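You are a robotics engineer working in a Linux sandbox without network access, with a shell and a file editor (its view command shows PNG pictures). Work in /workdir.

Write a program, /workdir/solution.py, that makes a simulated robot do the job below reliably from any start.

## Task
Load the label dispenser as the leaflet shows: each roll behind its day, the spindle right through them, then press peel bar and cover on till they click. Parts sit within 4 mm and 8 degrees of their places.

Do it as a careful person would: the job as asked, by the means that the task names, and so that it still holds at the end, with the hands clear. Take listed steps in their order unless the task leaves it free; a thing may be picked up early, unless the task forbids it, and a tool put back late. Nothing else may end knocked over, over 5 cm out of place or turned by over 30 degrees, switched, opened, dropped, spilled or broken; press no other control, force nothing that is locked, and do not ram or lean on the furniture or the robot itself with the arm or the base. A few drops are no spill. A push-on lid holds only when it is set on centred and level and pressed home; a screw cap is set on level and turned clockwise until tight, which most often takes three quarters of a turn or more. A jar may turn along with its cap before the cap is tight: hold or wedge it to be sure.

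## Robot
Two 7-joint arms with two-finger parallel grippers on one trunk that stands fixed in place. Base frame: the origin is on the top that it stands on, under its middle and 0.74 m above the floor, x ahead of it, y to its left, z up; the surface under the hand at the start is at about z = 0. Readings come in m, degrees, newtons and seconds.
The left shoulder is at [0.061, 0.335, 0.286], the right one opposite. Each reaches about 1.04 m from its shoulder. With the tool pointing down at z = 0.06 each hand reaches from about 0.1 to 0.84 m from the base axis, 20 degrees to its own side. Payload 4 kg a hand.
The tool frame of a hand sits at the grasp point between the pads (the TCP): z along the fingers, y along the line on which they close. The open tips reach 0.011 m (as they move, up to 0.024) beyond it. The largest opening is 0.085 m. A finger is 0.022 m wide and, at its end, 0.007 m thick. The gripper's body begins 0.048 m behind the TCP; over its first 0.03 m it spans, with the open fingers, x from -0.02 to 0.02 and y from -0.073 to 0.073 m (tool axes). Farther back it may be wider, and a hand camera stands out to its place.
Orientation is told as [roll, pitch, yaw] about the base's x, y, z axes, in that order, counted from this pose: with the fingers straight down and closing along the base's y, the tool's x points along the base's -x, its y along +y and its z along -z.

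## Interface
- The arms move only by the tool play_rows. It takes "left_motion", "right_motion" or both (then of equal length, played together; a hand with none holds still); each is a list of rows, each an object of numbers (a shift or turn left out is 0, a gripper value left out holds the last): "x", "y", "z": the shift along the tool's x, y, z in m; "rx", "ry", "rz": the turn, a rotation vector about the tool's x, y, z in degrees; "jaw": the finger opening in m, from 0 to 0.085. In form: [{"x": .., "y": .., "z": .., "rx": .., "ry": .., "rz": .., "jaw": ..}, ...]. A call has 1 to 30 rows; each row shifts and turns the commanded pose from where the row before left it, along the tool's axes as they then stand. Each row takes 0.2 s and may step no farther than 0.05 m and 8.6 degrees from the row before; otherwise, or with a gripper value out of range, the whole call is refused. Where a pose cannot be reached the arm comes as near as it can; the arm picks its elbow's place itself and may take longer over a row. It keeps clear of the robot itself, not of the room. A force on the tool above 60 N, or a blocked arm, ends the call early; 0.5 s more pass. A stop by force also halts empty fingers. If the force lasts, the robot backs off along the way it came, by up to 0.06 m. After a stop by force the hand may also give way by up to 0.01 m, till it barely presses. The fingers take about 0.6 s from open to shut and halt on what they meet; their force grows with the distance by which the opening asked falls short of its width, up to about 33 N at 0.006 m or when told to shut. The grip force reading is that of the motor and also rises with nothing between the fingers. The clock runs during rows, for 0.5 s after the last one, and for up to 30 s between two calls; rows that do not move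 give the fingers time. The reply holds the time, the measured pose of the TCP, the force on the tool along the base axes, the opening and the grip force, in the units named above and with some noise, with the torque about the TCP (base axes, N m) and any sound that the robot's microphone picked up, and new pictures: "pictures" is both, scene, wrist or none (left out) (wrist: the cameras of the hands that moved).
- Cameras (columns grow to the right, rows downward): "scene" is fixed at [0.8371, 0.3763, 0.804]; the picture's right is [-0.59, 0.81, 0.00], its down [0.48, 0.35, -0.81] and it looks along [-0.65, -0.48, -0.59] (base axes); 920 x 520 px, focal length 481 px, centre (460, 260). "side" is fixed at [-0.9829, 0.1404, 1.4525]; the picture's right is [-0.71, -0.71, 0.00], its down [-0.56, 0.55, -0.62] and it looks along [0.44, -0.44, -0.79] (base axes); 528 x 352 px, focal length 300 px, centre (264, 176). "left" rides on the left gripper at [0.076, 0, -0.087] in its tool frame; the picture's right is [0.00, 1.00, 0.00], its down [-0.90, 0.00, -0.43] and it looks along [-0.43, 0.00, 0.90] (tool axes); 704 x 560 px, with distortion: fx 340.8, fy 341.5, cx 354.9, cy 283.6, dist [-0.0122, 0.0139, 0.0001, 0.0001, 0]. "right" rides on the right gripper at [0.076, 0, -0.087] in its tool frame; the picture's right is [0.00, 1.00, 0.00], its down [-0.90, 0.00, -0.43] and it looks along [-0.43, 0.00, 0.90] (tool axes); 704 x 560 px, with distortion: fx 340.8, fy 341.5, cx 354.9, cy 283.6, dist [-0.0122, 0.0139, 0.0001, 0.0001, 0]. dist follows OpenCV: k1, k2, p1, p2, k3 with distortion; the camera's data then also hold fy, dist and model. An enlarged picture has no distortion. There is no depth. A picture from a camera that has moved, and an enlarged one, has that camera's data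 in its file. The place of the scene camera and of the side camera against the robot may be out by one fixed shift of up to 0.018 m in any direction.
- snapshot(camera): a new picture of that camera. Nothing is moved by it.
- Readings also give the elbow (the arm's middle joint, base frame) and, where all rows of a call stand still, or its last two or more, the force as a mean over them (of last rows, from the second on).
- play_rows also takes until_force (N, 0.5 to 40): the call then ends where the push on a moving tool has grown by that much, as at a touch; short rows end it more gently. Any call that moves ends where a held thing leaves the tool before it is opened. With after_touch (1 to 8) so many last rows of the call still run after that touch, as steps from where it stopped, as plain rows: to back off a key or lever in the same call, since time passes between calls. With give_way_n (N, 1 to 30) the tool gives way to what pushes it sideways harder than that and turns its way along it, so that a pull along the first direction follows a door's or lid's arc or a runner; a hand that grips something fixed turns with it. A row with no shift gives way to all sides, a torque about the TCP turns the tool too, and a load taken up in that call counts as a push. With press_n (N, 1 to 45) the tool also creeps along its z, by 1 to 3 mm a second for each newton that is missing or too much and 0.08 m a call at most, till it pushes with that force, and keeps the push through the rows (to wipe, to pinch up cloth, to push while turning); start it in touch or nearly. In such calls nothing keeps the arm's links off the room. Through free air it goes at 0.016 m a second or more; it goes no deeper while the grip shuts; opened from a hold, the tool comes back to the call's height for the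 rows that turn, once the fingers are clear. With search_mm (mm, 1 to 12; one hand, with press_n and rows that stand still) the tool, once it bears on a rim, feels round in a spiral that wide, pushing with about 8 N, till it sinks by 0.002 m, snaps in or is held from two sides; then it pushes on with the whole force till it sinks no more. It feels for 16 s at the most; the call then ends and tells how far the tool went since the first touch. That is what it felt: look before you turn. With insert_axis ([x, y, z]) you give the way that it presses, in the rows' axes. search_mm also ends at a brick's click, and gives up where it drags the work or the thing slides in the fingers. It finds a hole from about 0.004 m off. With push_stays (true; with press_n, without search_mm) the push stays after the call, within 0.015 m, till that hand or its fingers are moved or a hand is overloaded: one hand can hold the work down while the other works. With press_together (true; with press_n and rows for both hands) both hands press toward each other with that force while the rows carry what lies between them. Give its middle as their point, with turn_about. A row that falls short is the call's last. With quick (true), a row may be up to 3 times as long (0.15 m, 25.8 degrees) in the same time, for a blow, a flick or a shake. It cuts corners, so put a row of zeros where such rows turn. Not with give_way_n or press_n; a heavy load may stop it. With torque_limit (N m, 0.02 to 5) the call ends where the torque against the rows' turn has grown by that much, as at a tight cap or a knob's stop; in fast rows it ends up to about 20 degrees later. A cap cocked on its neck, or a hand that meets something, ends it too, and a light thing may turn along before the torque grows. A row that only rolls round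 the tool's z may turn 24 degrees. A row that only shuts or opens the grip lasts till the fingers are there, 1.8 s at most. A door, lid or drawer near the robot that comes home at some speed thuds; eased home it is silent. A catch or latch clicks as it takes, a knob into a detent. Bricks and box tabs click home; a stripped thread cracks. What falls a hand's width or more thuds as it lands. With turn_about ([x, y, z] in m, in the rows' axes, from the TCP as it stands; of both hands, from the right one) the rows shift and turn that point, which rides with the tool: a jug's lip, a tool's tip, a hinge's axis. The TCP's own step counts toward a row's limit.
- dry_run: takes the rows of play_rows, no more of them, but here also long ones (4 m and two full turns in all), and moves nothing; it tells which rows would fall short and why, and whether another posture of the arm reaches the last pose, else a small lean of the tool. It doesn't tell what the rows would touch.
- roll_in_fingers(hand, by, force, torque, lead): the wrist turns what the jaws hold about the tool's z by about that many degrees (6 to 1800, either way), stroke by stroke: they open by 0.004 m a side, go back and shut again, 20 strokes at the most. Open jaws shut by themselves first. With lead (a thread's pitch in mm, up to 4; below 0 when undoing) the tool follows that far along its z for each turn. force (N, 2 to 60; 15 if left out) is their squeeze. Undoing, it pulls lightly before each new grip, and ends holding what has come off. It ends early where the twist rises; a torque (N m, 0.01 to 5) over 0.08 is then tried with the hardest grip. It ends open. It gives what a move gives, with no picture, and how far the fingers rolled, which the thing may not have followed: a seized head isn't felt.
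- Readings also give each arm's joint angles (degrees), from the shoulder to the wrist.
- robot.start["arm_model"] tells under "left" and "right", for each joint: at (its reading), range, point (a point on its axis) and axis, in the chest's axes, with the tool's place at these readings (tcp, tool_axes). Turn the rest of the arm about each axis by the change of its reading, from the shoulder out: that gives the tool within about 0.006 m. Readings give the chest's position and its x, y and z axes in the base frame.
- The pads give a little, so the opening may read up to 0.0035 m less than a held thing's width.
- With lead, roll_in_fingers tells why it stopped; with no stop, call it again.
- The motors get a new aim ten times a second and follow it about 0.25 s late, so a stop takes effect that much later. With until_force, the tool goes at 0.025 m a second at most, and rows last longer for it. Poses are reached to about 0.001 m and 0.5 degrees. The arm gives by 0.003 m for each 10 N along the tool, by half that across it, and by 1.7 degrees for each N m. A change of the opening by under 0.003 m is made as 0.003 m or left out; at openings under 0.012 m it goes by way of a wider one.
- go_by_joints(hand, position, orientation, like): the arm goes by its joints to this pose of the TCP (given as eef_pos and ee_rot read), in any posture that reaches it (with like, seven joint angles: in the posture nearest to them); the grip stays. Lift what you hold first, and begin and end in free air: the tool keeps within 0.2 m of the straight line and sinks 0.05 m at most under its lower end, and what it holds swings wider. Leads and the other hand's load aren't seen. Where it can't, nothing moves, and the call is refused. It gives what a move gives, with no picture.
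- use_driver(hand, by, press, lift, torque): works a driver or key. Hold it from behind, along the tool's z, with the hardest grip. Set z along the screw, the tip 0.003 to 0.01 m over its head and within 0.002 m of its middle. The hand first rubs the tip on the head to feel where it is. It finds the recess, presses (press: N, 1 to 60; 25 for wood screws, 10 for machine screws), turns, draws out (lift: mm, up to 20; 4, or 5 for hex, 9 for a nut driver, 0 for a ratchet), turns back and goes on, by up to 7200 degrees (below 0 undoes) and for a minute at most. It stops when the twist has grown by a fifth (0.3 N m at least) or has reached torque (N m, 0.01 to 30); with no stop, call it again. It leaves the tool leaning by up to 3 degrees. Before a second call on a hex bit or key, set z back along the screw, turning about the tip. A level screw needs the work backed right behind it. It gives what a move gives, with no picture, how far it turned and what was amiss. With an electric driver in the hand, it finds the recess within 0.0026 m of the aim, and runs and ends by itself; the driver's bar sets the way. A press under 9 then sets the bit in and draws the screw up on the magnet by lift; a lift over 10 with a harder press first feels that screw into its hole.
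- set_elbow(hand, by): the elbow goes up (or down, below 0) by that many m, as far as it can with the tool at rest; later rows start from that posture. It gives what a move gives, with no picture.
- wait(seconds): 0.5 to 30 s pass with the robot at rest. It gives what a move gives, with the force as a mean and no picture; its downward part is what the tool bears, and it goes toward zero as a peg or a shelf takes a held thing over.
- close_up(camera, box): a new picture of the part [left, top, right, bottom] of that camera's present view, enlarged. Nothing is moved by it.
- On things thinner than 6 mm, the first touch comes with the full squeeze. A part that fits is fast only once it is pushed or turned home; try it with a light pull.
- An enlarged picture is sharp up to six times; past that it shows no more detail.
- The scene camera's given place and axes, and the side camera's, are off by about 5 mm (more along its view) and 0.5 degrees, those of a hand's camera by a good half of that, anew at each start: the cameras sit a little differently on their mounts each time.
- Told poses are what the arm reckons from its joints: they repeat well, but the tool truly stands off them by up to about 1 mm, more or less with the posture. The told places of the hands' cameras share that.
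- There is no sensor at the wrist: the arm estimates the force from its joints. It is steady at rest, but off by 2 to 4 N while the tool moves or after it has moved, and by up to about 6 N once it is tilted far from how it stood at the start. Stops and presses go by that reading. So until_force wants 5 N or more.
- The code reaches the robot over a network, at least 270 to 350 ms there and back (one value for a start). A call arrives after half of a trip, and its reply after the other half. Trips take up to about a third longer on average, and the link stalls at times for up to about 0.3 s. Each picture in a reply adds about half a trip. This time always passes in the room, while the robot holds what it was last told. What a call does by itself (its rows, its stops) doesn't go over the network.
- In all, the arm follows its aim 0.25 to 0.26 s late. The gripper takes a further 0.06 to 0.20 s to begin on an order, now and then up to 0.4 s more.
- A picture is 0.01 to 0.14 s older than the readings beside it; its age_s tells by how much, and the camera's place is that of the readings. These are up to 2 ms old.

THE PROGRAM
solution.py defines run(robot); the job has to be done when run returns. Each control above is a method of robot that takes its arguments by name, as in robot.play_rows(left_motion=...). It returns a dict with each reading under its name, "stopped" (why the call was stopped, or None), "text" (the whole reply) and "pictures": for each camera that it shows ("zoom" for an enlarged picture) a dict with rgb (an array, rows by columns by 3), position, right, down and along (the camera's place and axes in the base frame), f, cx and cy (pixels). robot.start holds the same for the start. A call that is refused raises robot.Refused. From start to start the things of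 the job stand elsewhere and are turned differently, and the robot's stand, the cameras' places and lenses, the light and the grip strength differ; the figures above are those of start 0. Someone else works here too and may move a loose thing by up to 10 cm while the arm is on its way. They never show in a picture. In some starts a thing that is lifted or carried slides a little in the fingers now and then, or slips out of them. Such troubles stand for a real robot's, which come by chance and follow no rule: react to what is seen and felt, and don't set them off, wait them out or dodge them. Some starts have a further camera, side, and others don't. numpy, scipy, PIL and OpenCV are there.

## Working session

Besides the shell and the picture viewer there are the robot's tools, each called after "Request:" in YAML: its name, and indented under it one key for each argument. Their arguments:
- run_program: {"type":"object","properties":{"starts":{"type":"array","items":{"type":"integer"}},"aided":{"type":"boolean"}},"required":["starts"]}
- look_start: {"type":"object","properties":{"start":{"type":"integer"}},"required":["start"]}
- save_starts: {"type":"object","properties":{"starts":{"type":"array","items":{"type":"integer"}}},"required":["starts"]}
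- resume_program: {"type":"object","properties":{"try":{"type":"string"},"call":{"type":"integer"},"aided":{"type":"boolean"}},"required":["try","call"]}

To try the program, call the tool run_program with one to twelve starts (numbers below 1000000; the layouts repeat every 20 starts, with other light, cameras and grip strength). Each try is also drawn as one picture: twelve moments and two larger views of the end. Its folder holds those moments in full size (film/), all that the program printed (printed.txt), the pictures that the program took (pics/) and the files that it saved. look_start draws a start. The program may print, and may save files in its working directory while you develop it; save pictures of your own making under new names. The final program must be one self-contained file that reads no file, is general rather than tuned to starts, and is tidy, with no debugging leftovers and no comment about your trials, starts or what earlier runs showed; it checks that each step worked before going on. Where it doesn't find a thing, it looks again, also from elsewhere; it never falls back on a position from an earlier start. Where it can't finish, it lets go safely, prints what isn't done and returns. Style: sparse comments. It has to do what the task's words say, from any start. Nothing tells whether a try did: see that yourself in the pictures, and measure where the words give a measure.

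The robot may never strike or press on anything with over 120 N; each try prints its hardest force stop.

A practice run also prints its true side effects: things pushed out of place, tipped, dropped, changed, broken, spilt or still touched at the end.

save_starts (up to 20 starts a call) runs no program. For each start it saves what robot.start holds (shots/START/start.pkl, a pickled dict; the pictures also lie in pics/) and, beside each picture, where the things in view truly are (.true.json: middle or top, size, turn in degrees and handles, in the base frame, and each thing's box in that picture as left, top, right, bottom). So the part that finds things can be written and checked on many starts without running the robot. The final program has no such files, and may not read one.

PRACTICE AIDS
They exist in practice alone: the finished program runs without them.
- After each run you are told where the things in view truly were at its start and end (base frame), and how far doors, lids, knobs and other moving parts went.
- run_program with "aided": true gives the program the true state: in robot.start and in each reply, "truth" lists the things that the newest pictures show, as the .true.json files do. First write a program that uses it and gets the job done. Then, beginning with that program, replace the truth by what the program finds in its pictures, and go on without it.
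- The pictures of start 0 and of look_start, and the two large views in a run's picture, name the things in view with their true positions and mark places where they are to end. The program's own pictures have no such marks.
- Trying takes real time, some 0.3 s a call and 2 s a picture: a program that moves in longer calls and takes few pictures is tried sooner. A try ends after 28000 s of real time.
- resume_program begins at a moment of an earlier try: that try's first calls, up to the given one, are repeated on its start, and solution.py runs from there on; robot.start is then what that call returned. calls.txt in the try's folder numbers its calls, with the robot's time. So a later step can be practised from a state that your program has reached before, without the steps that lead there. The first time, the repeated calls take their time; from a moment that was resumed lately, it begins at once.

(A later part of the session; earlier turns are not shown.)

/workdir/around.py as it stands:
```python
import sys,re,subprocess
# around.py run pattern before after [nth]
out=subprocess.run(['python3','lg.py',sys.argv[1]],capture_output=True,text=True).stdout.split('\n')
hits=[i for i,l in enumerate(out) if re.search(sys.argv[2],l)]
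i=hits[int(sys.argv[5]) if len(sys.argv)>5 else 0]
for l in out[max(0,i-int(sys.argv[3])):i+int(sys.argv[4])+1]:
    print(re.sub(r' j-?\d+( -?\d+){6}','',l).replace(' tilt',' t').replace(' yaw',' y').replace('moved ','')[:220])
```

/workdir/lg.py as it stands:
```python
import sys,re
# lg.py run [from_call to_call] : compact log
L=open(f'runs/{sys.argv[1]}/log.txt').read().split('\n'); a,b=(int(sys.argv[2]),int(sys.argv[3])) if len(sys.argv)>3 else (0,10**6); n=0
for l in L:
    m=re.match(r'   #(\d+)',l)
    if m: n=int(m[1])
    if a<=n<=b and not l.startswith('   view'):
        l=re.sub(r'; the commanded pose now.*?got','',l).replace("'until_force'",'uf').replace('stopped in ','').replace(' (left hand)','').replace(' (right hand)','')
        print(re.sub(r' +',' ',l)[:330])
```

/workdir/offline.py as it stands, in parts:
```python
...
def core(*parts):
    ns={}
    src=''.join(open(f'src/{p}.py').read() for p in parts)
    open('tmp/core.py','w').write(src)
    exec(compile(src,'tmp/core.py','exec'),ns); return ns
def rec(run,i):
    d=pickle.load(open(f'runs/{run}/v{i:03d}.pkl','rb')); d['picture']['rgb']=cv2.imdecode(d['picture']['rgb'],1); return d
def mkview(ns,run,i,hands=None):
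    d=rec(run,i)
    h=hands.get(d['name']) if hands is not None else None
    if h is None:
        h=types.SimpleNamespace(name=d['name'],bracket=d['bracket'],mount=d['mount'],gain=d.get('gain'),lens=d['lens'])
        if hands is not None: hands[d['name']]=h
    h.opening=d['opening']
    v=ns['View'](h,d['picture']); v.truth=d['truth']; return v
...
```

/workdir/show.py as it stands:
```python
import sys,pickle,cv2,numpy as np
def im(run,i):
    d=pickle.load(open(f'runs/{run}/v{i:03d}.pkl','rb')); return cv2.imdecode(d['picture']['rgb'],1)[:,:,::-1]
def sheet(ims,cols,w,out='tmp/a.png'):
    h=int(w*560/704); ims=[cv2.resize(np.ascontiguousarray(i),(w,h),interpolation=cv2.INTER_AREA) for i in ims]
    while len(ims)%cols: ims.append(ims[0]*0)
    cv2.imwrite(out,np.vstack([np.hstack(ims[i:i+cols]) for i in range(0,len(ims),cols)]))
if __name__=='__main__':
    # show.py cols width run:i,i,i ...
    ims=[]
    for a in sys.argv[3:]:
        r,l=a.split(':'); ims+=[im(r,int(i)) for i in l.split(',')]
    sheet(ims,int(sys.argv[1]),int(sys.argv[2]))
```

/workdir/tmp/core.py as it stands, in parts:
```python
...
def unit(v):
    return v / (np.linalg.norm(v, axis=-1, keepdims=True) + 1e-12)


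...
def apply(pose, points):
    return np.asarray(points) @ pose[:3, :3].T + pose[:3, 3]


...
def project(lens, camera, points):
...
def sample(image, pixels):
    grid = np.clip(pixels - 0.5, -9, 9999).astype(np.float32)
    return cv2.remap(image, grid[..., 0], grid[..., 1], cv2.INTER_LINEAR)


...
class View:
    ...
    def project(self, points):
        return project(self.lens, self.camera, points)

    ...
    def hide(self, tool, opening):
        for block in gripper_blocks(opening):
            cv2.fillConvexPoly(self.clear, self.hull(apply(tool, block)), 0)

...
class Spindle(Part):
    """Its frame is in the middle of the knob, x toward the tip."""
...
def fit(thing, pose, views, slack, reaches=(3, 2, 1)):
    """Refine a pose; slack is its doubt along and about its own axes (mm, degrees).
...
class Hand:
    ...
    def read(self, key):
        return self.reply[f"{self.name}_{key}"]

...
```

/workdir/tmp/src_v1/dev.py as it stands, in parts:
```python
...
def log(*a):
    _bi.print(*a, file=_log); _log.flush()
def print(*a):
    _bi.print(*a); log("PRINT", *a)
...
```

View /workdir/tmp/a.png

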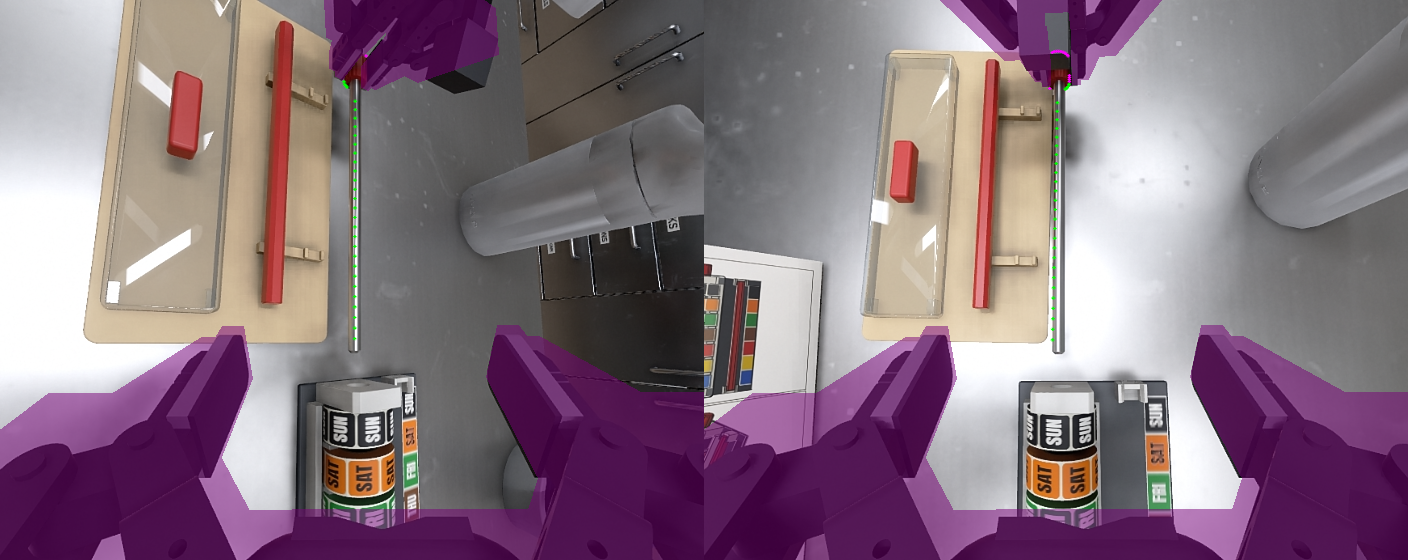

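```bash
cd /workdir && cat > e26.py <<'E'
from offline import *
import show,sys,re
ns=core('a_base','b_view','b2_models','c_hand','d_job'); g=types.SimpleNamespace(**ns)
strips=[]
def strip(v,pose):
    xs=np.arange(0.01,0.26,0.001); pts=g.apply(pose,xs[:,None]*g.X); n=g.unit(np.cross(pose[:3,0],pts-v.eye))
    o=np.arange(-0.014,0.014,0.0004)
    im=(np.clip(g.sample(v.image,v.project(pts[:,None]+n[:,None]*o[:,None])),0,1)*255).astype(np.uint8)[:,:,::-1].copy()
    im[::10,[22,23,47,48]]=(0,0,255); im[:,0]=0
    return im
for run in sorted(glob.glob('runs/018_*')+glob.glob('runs/02[0-9]_*'))[int(sys.argv[1]):int(sys.argv[2])]:
    L=open(run+'/log.txt').read(); run=run[5:]
    for m in re.finditer(r'in line_up v\[([\d, ]+)\]',L):
        ids=eval(m[1]); vs=[mkview(ns,run,i) for i in ids]; d=rec(run,ids[-1]); R=d['state']['hands']['right']; s=g.Spindle()
        for v in vs: v.hide(R['aim'],0.0196)
        guess=R['aim']@R['holds']
        pose,q=g.fit(s,guess,vs,(1.5,1.5,2,0,6,.7),(25,12,6,3,2))
        t=vs[-1].truth
        print(run,ids,'q %.2f'%q,'mid err',np.round(g.apply(pose,(.116,0,0))*1e3-np.array(t['roll spindle']['centre'])*1e3,1),'disp err',np.round((d['state']['things']['dispenser']['pose'][:2,3]-t['label dispenser']['centre'][:2])*1e3,1))
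        strips.append(np.hstack([strip(v,pose) for v in vs[:2]]))
while len(strips)%6: strips.append(strips[0]*0)
cv2.imwrite('tmp/a.png',cv2.resize(np.vstack([np.hstack(strips[i:i+6]) for i in range(0,len(strips),6)]),None,fx=1.7,fy=1.5))
E
python3 e26.py 0 99
```

```text
018_start3 (65, 66) q 0.85 mid err [0.2 1.  0. ] disp err [0.1 1. ]
018_start4 (65, 66) q 0.88 mid err [-2.   0.8 -0.6] disp err [-1.3  0.7]
020_start0 (71, 72) q 0.80 mid err [4.1 3.  3.5] disp err [1.2 0.4]
020_start0 (83, 84) q 0.88 mid err [ 0.   0.9 -0.8] disp err [2. 1.]
020_start1 (71, 72) q 0.81 mid err [0.5 0.9 0.8] disp err [1.  0.5]
020_start10 (70, 71) q 0.88 mid err [-0.7  0.3 -0.6] disp err [0.5 0.4]
020_start11 (75, 76) q 0.86 mid err [-0.3  0.7 -0.7] disp err [1.1 1.2]
020_start11 (77, 78) q 0.81 mid err [0.2 1.8 0.7] disp err [1.2 1.2]
020_start2 (65, 66) q 0.86 mid err [-0.4  0.5  0.4] disp err [0.8 0.2]
020_start2 (67, 68) q 0.85 mid err [-0.6  1.6  1.2] disp err [2.1 0.2]
020_start5 (69, 70) q 0.86 mid err [-1.7  1.   0.5] disp err [0.  0.4]
020_start6 (65, 66) q 0.84 mid err [-0.1 -2.9 -1.1] disp err [0.5 0.6]
020_start6 (72, 73) q 0.84 mid err [ 0.3 -0.2 -0.6] disp err [0.9 0.1]
020_start6 (79, 80) q 0.84 mid err [-0.7  0.3 -1.2] disp err [0.8 0.6]
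020_start7 (65, 66) q 0.87 mid err [ 1.1  0.3 -0.4] disp err [2.2 0.7]
020_start8 (72, 73) q 0.87 mid err [0.6 1.6 0.6] disp err [0.9 1.8]
020_start9 (65, 66) q 0.86 mid err [ 0.7  0.8 -0.4] disp err [1.2 0.3]
```

View /workdir/tmp/a.png

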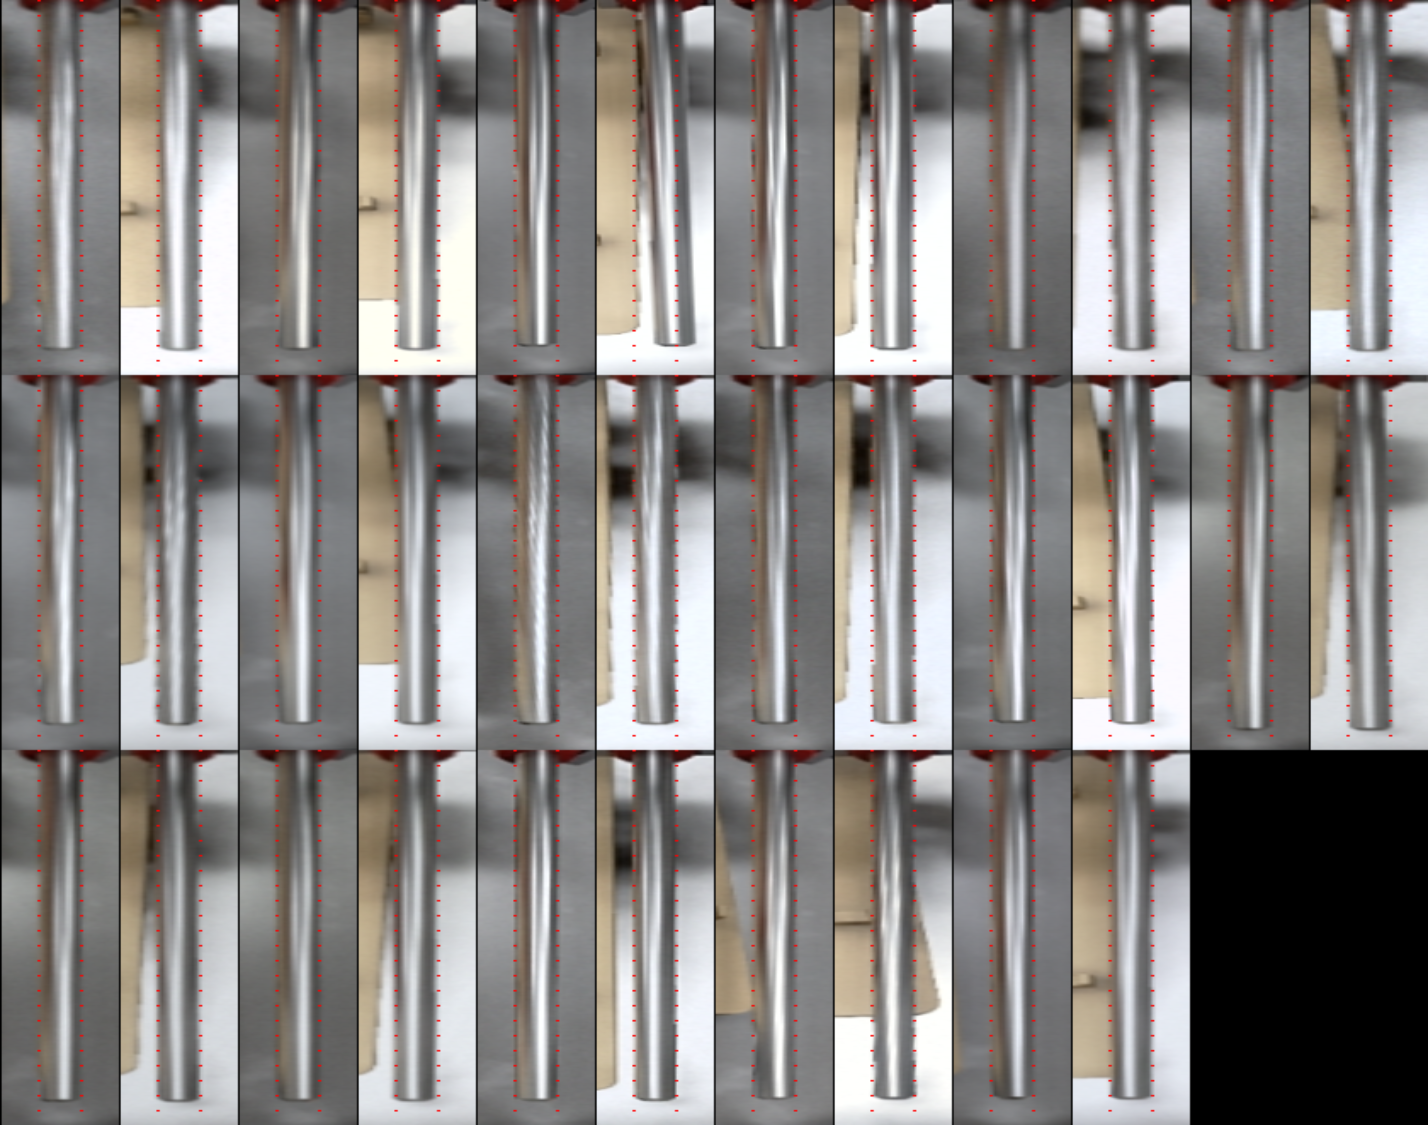

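```bash
cd /workdir && python3 around.py 020_start0 "cover: it slipped" 8 62 0 | cut -c1-160
```

```text
fit cover in grasp v[95]: [ 413.9 -318.9 35.8] y -90.99 t 0.02 q=1.00 [-1.4 0.2 2.1 0. -0. -0.1]
 #453 t=795 r [ 413.7 -316.9 53.1] [0.0, 0.5, -91.0] {uf: 7} F[0.5, 0.2, -0.7] w31.1 
fit cover in grasp v[96]: [ 413.6 -318.6 36. ] y -90.95 t 0.03 q=0.98 [-0.3 -0.3 0.2 -0. -0. 0. ]
 #455 t=797 r [ 413.9 -316.7 53.4] [0.0, 0.6, -91.0] F[0.9, 0.3, 0.8] w16.0 
 #456 t=798 r [ 414.5 -316.9 65.4] [0.1, 0.5, -91.0] F[-0.5, 1.0, -3.0] w16.0 
 #457 t=800 r [ 414. -317.5 113.2] [0.0, 0.5, -91.0] F[1.0, -1.8, -2.7] w16.0 
 #458 t=801 r [ 413.5 -317.7 120.7] [0.0, 0.5, -91.0] F[-0.1, 0.0, -3.7] w16.0 
 #459 t=803 r [ 354.8 -187.2 120.9] [0.1, 0.3, -91.1] F[-0.8, -1.3, -0.6] w0.0 row 8: the held thing left the tool
PRINT cover: it slipped out of the fingers
 #460 t=804 r [ 354.7 -187.1 120.8] [0.1, 0.4, -91.1] F[-1.0, -1.5, -1.1] w0.0 
 #461 t=805 r [ 354.5 -187.2 140.6] [0.2, 0.4, -91.0] F[-0.1, -0.1, -2.3] w0.0 
 #462 t=808 r [244. -34.1 170.2] [-3.4, 14.4, -90.9] F[-0.9, -0.5, -0.8] w85.1 
fit dispenser in see_dispenser v[97]: [256.1 -29.6 8.1] y -90.10 t 0.00 q=0.75 [-0.3 -0.4 0.1 0. 0. 0. ]
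 #464 t=811 r [ 353.3 -140.6 181. ] [0.0, -2.7, -90.0] F[-0.9, 0.2, -1.0] w85.1 
fit cover in inspect v[98]: [ 354.8 -189. 33.7] y -91.05 t 0.23 q=0.00 [0. 0. 0. 0. 0. 0.]
 #466 t=814 r [ 376.9 -266.3 189.8] [0.1, 25.4, -90.0] F[-0.2, 0.6, -1.1] w85.1 
fit cover in inspect v[98, 99]: [ 379.1 -231.9 37.9] y -74.44 t 1.62 q=0.93 [ 0.1 0.4 -0.1 0. -0.5 -0.5]
 #468 t=816 r [ 379.3 -231.3 133.4] [0.2, 0.0, -74.4] F[0.5, -0.9, -0.3] w31.1 
 #469 t=818 r [ 379.1 -231.9 97.4] [0.2, 0.0, -74.5] {uf: 7} F[0.3, -0.7, -0.5] w31.1 
fit cover in grasp v[100]: [ 378.8 -230.7 39.1] y -74.27 t 0.01 q=0.82 [-1.2 0.1 1.2 -0. -0. 0.2]
 #471 t=821 r [ 379.1 -230.3 59. ] [0.1, 0.0, -74.5] {uf: 7} F[-2.0, 0.3, 0.0] w31.1 
fit cover in grasp v[101]: [ 378.3 -230.2 40.1] y -73.95 t 0.01 q=0.80 [-0.7 -0.3 1. -0. 0. 0.3]
 #473 t=823 r [ 379.2 -230.1 59.7] [0.1, 0.0, -74.5] F[-1.9, 0.2, 1.0] w17.3 
 #474 t=825 r [ 378.4 -230.5 70.8] [0.2, 0.1, -74.5] F[-0.3, 0.0, -2.6] w16.4 
 #475 t=826 r [ 378.8 -231.1 116.9] [0.2, 0.1, -74.5] F[0.8, -0.6, -2.0] w16.4 
 #476 t=827 r [ 379.2 -230.4 124.7] [0.3, 0.1, -74.5] F[0.4, -0.7, -3.0] w16.4 
 #477 t=830 r [303.5 -72.8 124.2] [-0.1, 0.0, -87.4] F[-0.9, -0.7, -1.6] w0.0 row 9: the held thing left the tool
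PRINT cover: it slipped out of the fingers
 #478 t=831 r [303.3 -72.8 124.2] [-0.1, 0.1, -87.3] F[-0.7, -0.3, -1.5] w0.0 
 #479 t=832 r [303.4 -72.6 140.1] [-0.1, 0.1, -87.3] F[-0.1, 0.4, -1.4] w0.0 
 #480 t=834 r [244.2 -34.4 169.6] [-3.4, 14.4, -91.2] F[-0.2, 0.4, -0.9] w85.1 
fit dispenser in see_dispenser v[102]: [256.2 -29.9 7.8] y -90.12 t 0.00 q=0.76 [ 0.3 0.1 -0.2 0. 0. -0. ]
 #482 t=836 r [301.6 -24.2 186.2] [0.0, -2.7, -90.1] F[0.2, -0.2, -1.0] w85.1 
fit cover in inspect v[103]: [303.5 -72.5 37.9] y -86.85 t 0.01 q=0.00 [0. 0. 0. 0. 0. 0.]
 #484 t=839 r [279.5 -37.4 170.2] [-0.4, 24.2, -90.1] F[0.1, -0.7, -0.9] w85.1 
fit cover in inspect v[103, 104]: [280.9 -5.3 28.5] y 179.29 t 10.58 q=0.44 [ -1.7 0. 10.1 0. -11.2 2.2]
 #486 t=842 r [312.3 -30.3 267.3] [-2.5, 7.6, -90.3] F[0.5, -0.7, -0.8] w85.1 
 #488 t=844 r [283.1 50.3 187.4] [0.0, -2.9, -90.0] F[0.2, -1.0, -1.0] w85.1 
fit cover in inspect v[106]: [280.6 -8.9 29.2] y -177.87 t 0.35 q=0.45 [ 3.8 10.1 -10.9 0. -0.4 2.5]
 #490 t=847 r [285.5 -34.8 182.2] [-2.4, 21.8, -91.1] F[0.2, 1.0, 0.2] w85.1 
fit cover in inspect v[106, 107]: [280. -5.2 34.2] y 179.74 t 0.71 q=0.55 [ 0.6 -5. 5.2 0. -0.9 -0.3]
 #492 t=852 r [279.8 -4.8 129.8] [0.0, 0.1, -0.1] F[0.5, -1.3, 0.0] w31.7 
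 #493 t=854 r [279.9 -5.1 94.2] [0.0, 0.1, -0.2] {uf: 7} F[1.3, -0.5, 0.3] w31.7 
fit cover in grasp v[108]: [279.5 -4.7 34.7] y -1.84 t 0.00 q=0.40 [-0.5 0.5 0.5 0. -0. -1.6]
 #495 t=856 r [280.3 -4.9 84.2] [-0.1, 0.1, -0.8] {uf: 7} F[-0.2, -0.6, 0.3] w31.7 row 3: TOUCH
 #496 t=858 r [280.3 -4.4 84.2] [-0.1, 0.0, -0.8] {uf: 7} F[-0.2, -0.1, 1.2] w31.7 row 2: TOUCH
PRINT cover: the fingers met something
 #497 t=859 r [280.2 -4.9 139.9] [0.0, -0.1, -1.2] F[-0.9, 0.0, -2.4] w31.7 
 #498 t=863 r [243.2 -34.6 169.4] [-3.2, 14.8, -91.2] F[0.1, 1.9, -0.5] w84.8 
fit dispenser in see_dispenser v[109]: [256.1 -29.7 8. ] y -90.11 t 0.00 q=0.74 [-0.1 -0.1 0. 0. 0. 0. ]
 #500 t=866 r [278.3 42.9 180.9] [0.0, -3.0, -90.4] F[-0.3, -0.2, -2.3] w84.8 
fit cover in inspect v[110]: [280.9 -8.3 30.2] y -177.81 t 0.16 q=0.58 [-0.9 3.1 -4. 0. -0.2 2.5]
 #502 t=869 r [285.2 -34.2 182.4] [-2.3, 21.8, -91.2] F[1.3, -0.2, -1.7] w84.8 
fit cover in inspect v[110, 111]: [282.9 -4.9 35.6] y -179.87 t 7.00 q=0.33 [-2.2 -3.3 5.4 -0. -6.8 -2. ]
 #504 t=871 r [277.7 24.7 268.9] [0.2, 10.1, -90.4] F[-0.5, -0.6, -0.9] w84.8 
 #506 t=874 r [278.7 49.8 176.6] [0.0, -2.8, -90.4] F[0.4, 0.0, -0.9] w84.8 
fit cover in inspect v[113]: [281.5 8.8 37.5] y 179.74 t 0.31 q=0.31 [-0.3 -7.1 7.6 0. -0.3 4.4]
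 #508 t=876 r [285.1 -35.7 183.4] [-2.4, 22.0, -91.4] F[0.2, 1.5, -0.3] w84.8 
fit cover in inspect v[113, 114]: [279.9 -5. 35.6] y -179.62 t -0.26 q=0.51 [ 0.7 -4.9 5.1 -0. 0.3 0.1]
 #510 t=879 r [298.4 30.3 268.9] [-0.1, 10.2, -90.4] F[-1.0, -0.9, -0.8] w84.8 
 #512 t=882 r [402.7 -33. 181.9] [0.1, -2.6, -90.3] F[-1.1, 0.5, -0.5] w84.8 
fit cover in inspect v[116]: [404.7 -80. 34.3] y -86.98 t 0.06 q=0.00 [0. 0. 0. 0. 0. 0.]
 #514 t=885 r [ 410.2 -121.3 173.9] [0.3, 25.3, -90.4] F[0.3, 0.8, -0.6] w84.8 
 #515 t=887 r [ 411.1 -119.9 173.3] [0.0, 25.3, -90.1] F[-1.5, 0.4, -1.6] w84.8 
fit cover in inspect v[116, 117]: [413.3 -91.1 14.1] y -87.87 t 0.28 q=0.51 [ 5.6 0.3 -8.3 0. -0.2 -0.1]
 #517 t=890 r [277.6 47.1 177.6] [0.0, -3.2, -90.0] F[0.9, -0.5, -0.3] w84.8 
fit cover in inspect v[118]: [281. 1.7 33.9] y 165.41 t 0.36 q=0.23 [-0.3 -2.9 4.2 -0. -0.2 -3. ]
 #519 t=893 r [285.7 -34.6 183.6] [-2.4, 21.7, -90.8] F[-0.4, 0.1, -0.2] w84.8 
fit cover in inspect v[118, 119]: [281.5 -5.2 36.3] y 179.76 t 1.25 q=0.23 [-0.8 -4.6 6. 0. -1.3 -0.7]
 #521 t=896 r [203.6 45. 266.4] [-1.4, 7.1, -90.3] F[-0.3, -0.3, -1.7] w84.8 
 #523 t=898 r [280.5 49. 180.4] [0.0, -2.8, -90.1] F[-0.4, -0.8, 0.0] w84.8 
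```

```bash
cd /workdir && for r in runs/018_* runs/020_*; do r=${r#runs/}; echo "== $r"; python3 lg.py $r | python3 -c "
import sys,re
import numpy as np
for l in sys.stdin:
    if re.search('in check_hold|in line_up',l):
        m=np.array(l.split('moved')[1].strip(' []\n').split(),float)
        if abs(m[:3]).max()>2.5 or abs(m[3:]).max()>2.2: print(l.strip()[:140])
    elif 'left the tool' in l: print(re.sub(r' j-?\d+( -?\d+){6}','',l).strip()[:140])
"; done; python3 around.py 020_start11 "left the tool" 5 1 0;  python3 around.py 020_start11 "left the tool" 5 1 1; python3 around.py 020_start5 "left the tool" 5 1 0
```

```text
== 018_start3
== 018_start4
fit spindle in line_up v[65, 66]: [ 285.7 -261.3 39. ] yaw 90.37 tilt 0.20 q=0.86 moved [ 0.3 1.2 3.6 0. -0.2 -0.1]
fit cover in check_hold v[79]: [283.4 121.6 103.6] yaw -89.80 tilt 3.65 q=0.87 moved [ 1. -0.4 -2.2 -0. -3.7 -0.2]
== 020_start0
fit spindle in line_up v[71, 72]: [ 286.1 -411.8 36.6] yaw 89.02 tilt 0.92 q=0.88 moved [ 1.1 -1.9 2.9 -0. -0.6 -0.9]
#459 t=803 r [ 354.8 -187.2 120.9] [0.1, 0.3, -91.1] F[-0.8, -1.3, -0.6] w0.0 row 8: the held thing left the tool
#477 t=830 r [303.5 -72.8 124.2] [-0.1, 0.0, -87.4] F[-0.9, -0.7, -1.6] w0.0 row 9: the held thing left the tool
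== 020_start1
fit Sunday roll in check_hold v[56]: [283.4 -76. 101. ] yaw -90.61 tilt 2.56 q=0.62 moved [ 4.9 -0.3 3.9 0. -2.4 -0.8]
fit cover in check_hold v[85]: [281.2 20.6 102.5] yaw -89.86 tilt 6.15 q=0.77 moved [ 0.8 0.5 -2.5 0. -7. 0.1]
== 020_start10
== 020_start11
#38 t=98 l [255.2 42.3 45.7] [-0.1, 0.0, 109.0] F[0.8, 0.1, 0.1] w0.0 row 4: the held thing left the tool
#39 t=99 l [255. 42.5 45.8] [-0.1, 0.0, 109.0] F[-0.6, -0.4, 0.3] w0.0 row 1: the held thing left the tool
fit Friday roll in check_hold v[54]: [284.1 6.6 101.6] yaw -89.49 tilt -0.84 q=0.87 moved [-0.1 -0.7 4.4 0. 0.9 0.4]
fit cover in check_hold v[95]: [281.4 39.9 102.2] yaw -89.12 tilt -2.45 q=0.83 moved [-1.5 -0. -3.4 -0. 2.2 0.5]
fit cover in check_hold v[95]: [281.4 38.9 100.6] yaw -89.47 tilt -0.28 q=0.77 moved [-0.6 -0. -5. -0. -0. 0.1]
== 020_start2
fit spindle in line_up v[65, 66]: [ 280.1 -262.3 36.8] yaw 88.28 tilt -4.13 q=0.87 moved [ 0.1 1.9 3.1 -0. 3.9 -1.3]
fit cover in check_hold v[87]: [284.7 122.9 101.5] yaw -90.99 tilt 2.21 q=0.83 moved [-0. 0. -4. -0. -2.6 -0.8]
== 020_start5
#39 t=102 r [254.5 -1.7 47.4] [-0.2, 0.2, 175.5] F[0.5, -0.7, -0.2] w0.0 row 4: the held thing left the tool
#306 t=580 r [ 408.8 -243.1 114.7] [0.1, 0.3, -87.1] F[2.6, -1.1, -1.4] w0.0 row 5: the held thing left the tool
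fit cover in check_hold v[88]: [282.1 47.3 102.4] yaw -89.15 tilt 0.51 q=0.90 moved [ 1.2 0.1 -3.6 0. -0.8 0.3]
fit cover in check_hold v[88]: [282. 47.6 102.9] yaw -89.36 tilt -0.28 q=0.93 moved [ 0.9 -0. -3. -0. -0. 0.1]
== 020_start6
fit cover in check_hold v[93]: [284.5 74.5 104.6] yaw -90.22 tilt 3.24 q=0.73 moved [-1.5 -0.4 -1.1 0. -3.1 -0.6]
fit cover in check_hold v[93]: [284.5 75.6 106.6] yaw -89.87 tilt 0.11 q=0.67 moved [-2.6 -0.4 0.9 -0. -0. -0.3]
== 020_start7
fit cover in check_hold v[79]: [278.4 15.6 101.7] yaw -89.84 tilt 2.45 q=0.67 moved [-0.2 -0.1 -1.8 -0. -3.1 -0. ]
== 020_start8
fit Tuesday roll in check_hold v[26]: [283.4 21.9 101.2] yaw -89.31 tilt 0.51 q=0.93 moved [ 0.9 -0.8 3.3 -0. -0.3 0.2]
fit Friday roll in check_hold v[44]: [283.9 -66.5 101.7] yaw -89.63 tilt -2.13 q=0.92 moved [ 1.2 -0.8 3.3 0. 1.9 -0. ]
== 020_start9
#261 t=482 r [ 288. -102.8 98.7] [0.3, -0.5, -88.8] F[2.2, -0.5, -0.4] w0.0 row 8: the held thing left the tool
 #33 t=90 l [254.8 42.4 60.7] [0.0, 0.0, 108.9] {uf: 7} F[0.0, 1.1, 1.2] w80.2 
fit dispenser in stand_dispenser v[12]: [279.8 52.6 8. ] y 108.99 t 0.00 q=0.92 [ 0.4 -0.1 0.1 0. 0. -0. ]
 #35 t=93 l [254.8 42.5 30.9] [0.0, 0.0, 108.9] {uf: 7} F[-0.3, -0.5, 2.4] w80.2 
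fit dispenser in stand_dispenser v[13]: [279.9 52.3 8. ] y 109.00 t 0.00 q=0.89 [ 0. -0.1 0.1 0. 0. -0. ]
 #37 t=95 l [255. 42.5 30.7] [0.3, 0.0, 108.9] F[-3.8, -1.1, 8.4] w59.8 
 #38 t=98 l [255.2 42.3 45.7] [-0.1, 0.0, 109.0] F[0.8, 0.1, 0.1] w0.0 row 4: the held thing left the tool
PRINT dispenser: it slipped out of the fingers
 #35 t=93 l [254.8 42.5 30.9] [0.0, 0.0, 108.9] {uf: 7} F[-0.3, -0.5, 2.4] w80.2 
fit dispenser in stand_dispenser v[13]: [279.9 52.3 8. ] y 109.00 t 0.00 q=0.89 [ 0. -0.1 0.1 0. 0. -0. ]
 #37 t=95 l [255. 42.5 30.7] [0.3, 0.0, 108.9] F[-3.8, -1.1, 8.4] w59.8 
 #38 t=98 l [255.2 42.3 45.7] [-0.1, 0.0, 109.0] F[0.8, 0.1, 0.1] w0.0 row 4: the held thing left the tool
PRINT dispenser: it slipped out of the fingers
 #39 t=99 l [255. 42.5 45.8] [-0.1, 0.0, 109.0] F[-0.6, -0.4, 0.3] w0.0 row 1: the held thing left the tool
PRINT dispenser: it slipped out of the fingers
 #34 t=95 r [254.9 -1.3 62.7] [0.0, -0.1, 175.4] {uf: 7} F[2.0, 0.4, -0.2] w80.0 
fit dispenser in stand_dispenser v[12]: [258.8 26. 7.8] y 175.84 t 0.00 q=0.98 [-2. -0.9 -0. 0. 0. 0.4]
 #36 t=98 r [254.6 -1. 32.5] [0.0, -0.1, 175.4] {uf: 7} F[1.6, -1.1, -0.2] w80.0 
fit dispenser in stand_dispenser v[13]: [258.6 25.9 7.6] y 175.84 t 0.00 q=1.00 [-1.7 -0.8 -0.1 0. 0. 0.4]
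 #38 t=100 r [254.5 -0.3 33.1] [-0.1, 0.1, 175.5] F[0.8, 4.1, 1.8] w60.1 
 #39 t=102 r [254.5 -1.7 47.4] [-0.2, 0.2, 175.5] F[0.5, -0.7, -0.2] w0.0 row 4: the held thing left the tool
PRINT dispenser: it slipped out of the fingers
```

```bash
cd /workdir && python3 around.py 020_start9 "left the tool" 3 22 0 | cut -c1-150; python3 around.py 020_start2 "does not click" 24 0 | cut -c1-150
```

```text
 #258 t=477 r [ 336.4 -233.6 43.5] [0.1, -0.1, -88.0] F[3.9, 1.5, -0.1] w11.9 
 #259 t=479 r [ 336.6 -233.6 55.9] [0.2, -0.1, -88.0] F[2.5, -1.4, 0.3] w11.9 
 #260 t=480 r [ 336.1 -233.5 100.1] [0.2, -0.1, -88.0] F[1.5, 0.4, -1.2] w11.9 
 #261 t=482 r [ 288. -102.8 98.7] [0.3, -0.5, -88.8] F[2.2, -0.5, -0.4] w0.0 row 8: the held thing left the tool
PRINT peel bar: it slipped out of the fingers
 #262 t=484 r [ 287.8 -102.5 98.6] [0.2, -0.5, -88.8] F[2.3, -0.6, 0.2] w0.0 
 #263 t=485 r [ 288.3 -102.8 140.6] [0.3, -0.5, -88.7] F[2.7, -0.1, 0.6] w0.0 
 #264 t=487 r [235.5 14.3 166.8] [-0.1, 20.3, -89.9] F[0.9, 0.1, -1.5] w85.1 
fit dispenser in see_dispenser v[73]: [256.1 30.3 7.9] y -89.72 t 0.00 q=0.89 [-0.4 0.4 -0.1 0. 0. 0.1]
 #266 t=490 r [ 366.2 -161.2 168.3] [-30.2, 21.3, -102.6] F[3.1, -0.4, -1.8] w85.1 
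fit peel bar in inspect v[74]: [ 288.7 -132.7 20. ] y -88.41 t 0.49 q=0.00 [0. 0. 0. 0. 0. 0.]
 #268 t=493 r [ 347.5 -189.5 208.8] [-6.4, 21.8, -92.8] F[2.8, -0.2, -1.3] w85.1 
fit peel bar in inspect v[74, 75]: [ 328.4 -170.4 33.7] y -96.81 t -4.36 q=0.31 [ 0.1 -2.9 -7.3 0. 6.1 -2.6]
 #270 t=496 r [315.4 -72.9 260.8] [-6.4, 4.6, -90.9] F[2.9, -0.8, -0.4] w85.1 
 #272 t=499 r [ 400.9 -189.1 178.1] [-31.0, 23.4, -102.7] F[3.5, 0.0, -1.0] w85.1 
fit peel bar in inspect v[77]: [ 333.4 -153.8 36.9] y -94.93 t 1.32 q=0.71 [-3.5 9.6 5.8 0. -2.1 -2.8]
 #274 t=502 r [ 348. -173.1 204.6] [-5.9, 21.6, -92.3] F[3.1, -1.1, -1.3] w85.1 
fit peel bar in inspect v[77, 78]: [ 329.2 -159.6 30. ] y -96.54 t -1.45 q=0.40 [ 6. -3.6 -7.1 0. 2.8 -1.6]
 #276 t=504 r [327.8 -92.6 260.8] [-6.6, 5.1, -90.9] F[3.2, 0.0, 0.1] w85.1 
 #278 t=507 r [ 401.2 -190.8 177.5] [-30.8, 23.6, -102.6] F[1.5, -1.2, 1.0] w85.1 
fit peel bar in inspect v[80]: [ 333.2 -154.6 36.5] y -95.11 t 0.99 q=0.75 [-4.1 9.2 6.1 0. -2.1 -2.7]
 #280 t=510 r [ 347.5 -173.8 204.6] [-5.8, 21.5, -92.2] F[1.4, -1.0, -0.3] w85.1 
fit peel bar in inspect v[80, 81]: [ 329.3 -159.8 30.1] y -96.59 t -1.50 q=0.37 [ 5.4 -3.4 -6.5 0. 2.5 -1.5]
 #282 t=513 r [239.6 -62.2 248.8] [-9.9, -2.5, -90.5] F[1.8, 0.7, -1.0] w85.1 
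 #284 t=516 r [ 398.7 -190.5 172.9] [-30.3, 22.5, -102.7] F[1.3, -1.4, -1.8] w85.1 
fit peel bar in inspect v[83]: [ 332.5 -154.2 34.7] y -94.50 t 2.20 q=0.78 [-5.5 10.7 9.8 -0. -2. -3.8]
fit peel bar in grasp v[74]: [ 350.7 -183.6 20.6] y -91.11 t -0.04 q=0.87 [-0. 0.1 0.8 0. 0. 0. ]
 #270 t=532 r [ 352. -154.5 38.3] [0.2, 0.4, -91.5] F[-0.9, -0.1, 1.1] w12.0 
 #271 t=534 r [ 351.8 -154.6 50.6] [0.3, 0.5, -91.5] F[0.7, 0.1, -0.6] w12.0 
 #272 t=535 r [ 351.8 -154.9 92.7] [0.2, 0.4, -91.5] F[-1.0, -0.7, -1.9] w12.0 
 #273 t=540 r [232.8 149.9 93.1] [0.2, 0.7, -91.1] F[0.6, 0.6, 0.6] w12.0 
 #274 t=542 r [232.8 150.1 67.9] [0.2, 0.7, -91.1] {uf: 7} F[0.5, 0.2, 0.5] w12.0 
fit peel bar in check_hold v[75]: [232.1 120.7 50.8] y -91.17 t -1.44 q=0.73 [ 0. -0.1 0.6 -0. 1.1 -0.5]
fit dispenser in check_dispenser v[75]: [258.2 121.8 7.4] y -90.35 t 0.00 q=0.89 [-0.1 -1. -0.1 0. 0. 0. ]
 #276 t=543 r [231.7 148.6 61.1] [0.2, -3.6, -90.6] F[-0.6, -1.1, 1.4] w12.0 
 #277 t=545 r [231.2 149.7 47.6] [0.1, -2.7, -90.5] {uf: 7} F[-1.6, -1.6, 5.2] w12.0 
 #278 t=547 r [231.4 153.9 46.4] [0.1, -3.2, -90.4] F[-1.3, -2.9, 4.2] w12.0 
 #279 t=548 r [230.9 153.7 40.3] [0.3, 0.0, -90.4] {uf: 8} F[-1.2, -1.8, 6.9] w12.0 
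 #280 t=551 r [230.9 153.2 40. ] [0.3, -0.2, -90.4] {uf: 30} F[-1.7, -0.2, 1.0] w12.0 row 11: TOUCH
 #281 t=554 r [231.6 152.7 46.3] [0.4, -0.7, -90.4] {uf: 6} F[-0.6, -0.7, -0.4] w12.0 
 #282 t=558 r [230.7 153.5 39.5] [0.4, -0.6, -90.4] {uf: 40} F[-0.8, -0.1, -0.4] w12.0 row 19: TOUCH
 #283 t=560 r [231.3 152.9 45.7] [0.4, -1.1, -90.4] {uf: 6} F[-0.6, 0.4, -0.2] w12.0 
 #284 t=562 r [231.4 153. 45.6] [0.4, -1.1, -90.4] F[-0.6, 0.4, 0.1] w20.7 
 #285 t=563 r [230.9 152.4 58.1] [0.5, -1.1, -90.4] F[-1.0, 0.5, -0.6] w20.7 
 #286 t=565 r [231.1 152.6 120.5] [0.5, -1.1, -90.4] F[-0.6, -0.9, -0.3] w20.7 
 #287 t=566 r [228.9 121.3 125.6] [-0.2, -0.2, -90.4] F[0.7, 0.3, -0.2] w0.0 
 #288 t=570 r [229.1 121.2 62.4] [-0.2, -0.3, -90.4] {uf: 7} F[-0.5, 0.8, 2.3] w0.0 
 #289 t=575 r [229. 121. 54.7] [0.2, 0.2, -90.4] {uf: 40} F[-1.7, 0.1, 3.2] w0.0 row 19: TOUCH
 #290 t=576 r [228.8 122.2 61.4] [-0.2, -0.4, -90.4] F[0.7, -0.3, 0.5] w0.0 
 #291 t=578 r [228.9 123. 130.1] [-0.2, -0.4, -90.4] F[-0.8, 0.1, -1.4] w0.0 
PRINT peel bar: it does not click
```

```bash
cd /workdir && cat > qs.py <<'E'
import re,glob,collections,sys,numpy as np
Q=collections.defaultdict(list)
for f in sum((glob.glob(f'runs/{p}*/log.txt') for p in sys.argv[1:]),[]):
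    for m in re.finditer(r'fit (.*?) in (\w+) v\[([\d, ]+)\].*?q=([\d.]+)',open(f).read()):
        Q[(m[2]+str(m[3].count(',')+1),m[1])].append(float(m[4]))
for k in sorted(Q): q=np.sort(Q[k]); print(k[0],k[1],len(q),q[:4],'med',np.median(q))
E
python3 qs.py 018 020
```

```text
check_dispenser1 dispenser 135 [0.58 0.59 0.65 0.66] med 0.86
check_dispenser2 dispenser 17 [0.7  0.7  0.72 0.74] med 0.77
check_hold1 Friday roll 12 [0.87 0.88 0.9  0.91] med 0.92
check_hold1 Monday roll 12 [0.89 0.89 0.9  0.9 ] med 0.91
check_hold1 Saturday roll 14 [0.88 0.9  0.9  0.9 ] med 0.91
check_hold1 Sunday roll 13 [0.62 0.71 0.71 0.72] med 0.79
check_hold1 Thursday roll 12 [0.86 0.86 0.88 0.88] med 0.92
check_hold1 Tuesday roll 12 [0.89 0.89 0.91 0.91] med 0.925
check_hold1 Wednesday roll 13 [0.41 0.87 0.88 0.88] med 0.9
check_hold1 cover 17 [0.6  0.67 0.67 0.73] med 0.83
check_hold1 peel bar 13 [0.73 0.84 0.85 0.87] med 0.9
grasp1 Friday roll 24 [0.86 0.87 0.87 0.87] med 0.88
grasp1 Monday roll 24 [0.82 0.82 0.83 0.86] med 0.915
grasp1 Saturday roll 28 [0.83 0.83 0.84 0.84] med 0.91
grasp1 Sunday roll 26 [0.86 0.87 0.87 0.88] med 0.9
grasp1 Thursday roll 24 [0.86 0.87 0.87 0.87] med 0.905
grasp1 Tuesday roll 24 [0.81 0.82 0.83 0.85] med 0.88
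grasp1 Wednesday roll 26 [0.87 0.87 0.88 0.88] med 0.89
grasp1 cover 29 [0.4  0.62 0.78 0.8 ] med 0.95
grasp1 peel bar 28 [0.77 0.87 0.94 0.95] med 1.0
grasp1 spindle 30 [0.72 0.74 0.76 0.76] med 0.835
inspect1 Friday roll 12 [0.84 0.84 0.85 0.86] med 0.885
inspect1 Monday roll 12 [0.86 0.88 0.88 0.89] med 0.89
inspect1 Saturday roll 14 [0.87 0.88 0.89 0.89] med 0.895
inspect1 Sunday roll 13 [0.3  0.85 0.85 0.86] med 0.88
inspect1 Thursday roll 12 [0.84 0.86 0.86 0.87] med 0.88
inspect1 Tuesday roll 12 [0.86 0.87 0.87 0.87] med 0.9
inspect1 Wednesday roll 13 [0.86 0.87 0.87 0.88] med 0.88
inspect1 cover 22 [0.   0.   0.   0.23] med 0.9650000000000001
inspect1 peel bar 58 [0. 0. 0. 0.] med 0.605
inspect1 spindle 15 [0.89 0.9  0.92 0.93] med 0.94
inspect2 Friday roll 12 [0.81 0.81 0.81 0.81] med 0.815
inspect2 Monday roll 12 [0.79 0.83 0.84 0.85] med 0.86
inspect2 Saturday roll 14 [0.81 0.84 0.85 0.85] med 0.85
inspect2 Sunday roll 13 [0.79 0.8  0.81 0.82] med 0.84
inspect2 Thursday roll 12 [0.8  0.81 0.82 0.83] med 0.835
inspect2 Tuesday roll 12 [0.81 0.81 0.83 0.84] med 0.86
inspect2 Wednesday roll 13 [0.8  0.82 0.82 0.82] med 0.83
inspect2 cover 22 [0.23 0.33 0.44 0.51] med 0.895
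inspect2 peel bar 58 [0.31 0.33 0.33 0.33] med 0.4
inspect2 spindle 15 [0.8  0.8  0.83 0.83] med 0.87
knob_gap1 spindle 13 [0.73 0.75 0.77 0.79] med 0.79
line_up2 spindle 17 [0.82 0.83 0.84 0.85] med 0.86
see_dispenser1 dispenser 204 [0.   0.   0.65 0.66] med 0.9
sits1 Friday roll 24 [0.67 0.67 0.7  0.7 ] med 0.73
sits1 Monday roll 24 [0.63 0.67 0.7  0.72] med 0.78
sits1 Saturday roll 24 [0.65 0.7  0.72 0.72] med 0.76
sits1 Sunday roll 24 [0.63 0.72 0.72 0.74] med 0.74
sits1 Thursday roll 24 [0.7  0.72 0.73 0.74] med 0.755
sits1 Tuesday roll 24 [0.7  0.71 0.75 0.76] med 0.82
sits1 Wednesday roll 24 [0.59 0.75 0.75 0.75] med 0.765
sits1 cover 10 [0.88 0.9  0.9  0.9 ] med 0.915
sits1 peel bar 11 [0.86 0.91 0.92 0.92] med 0.94
stand_dispenser1 dispenser 31 [0.   0.83 0.86 0.87] med 0.96
```

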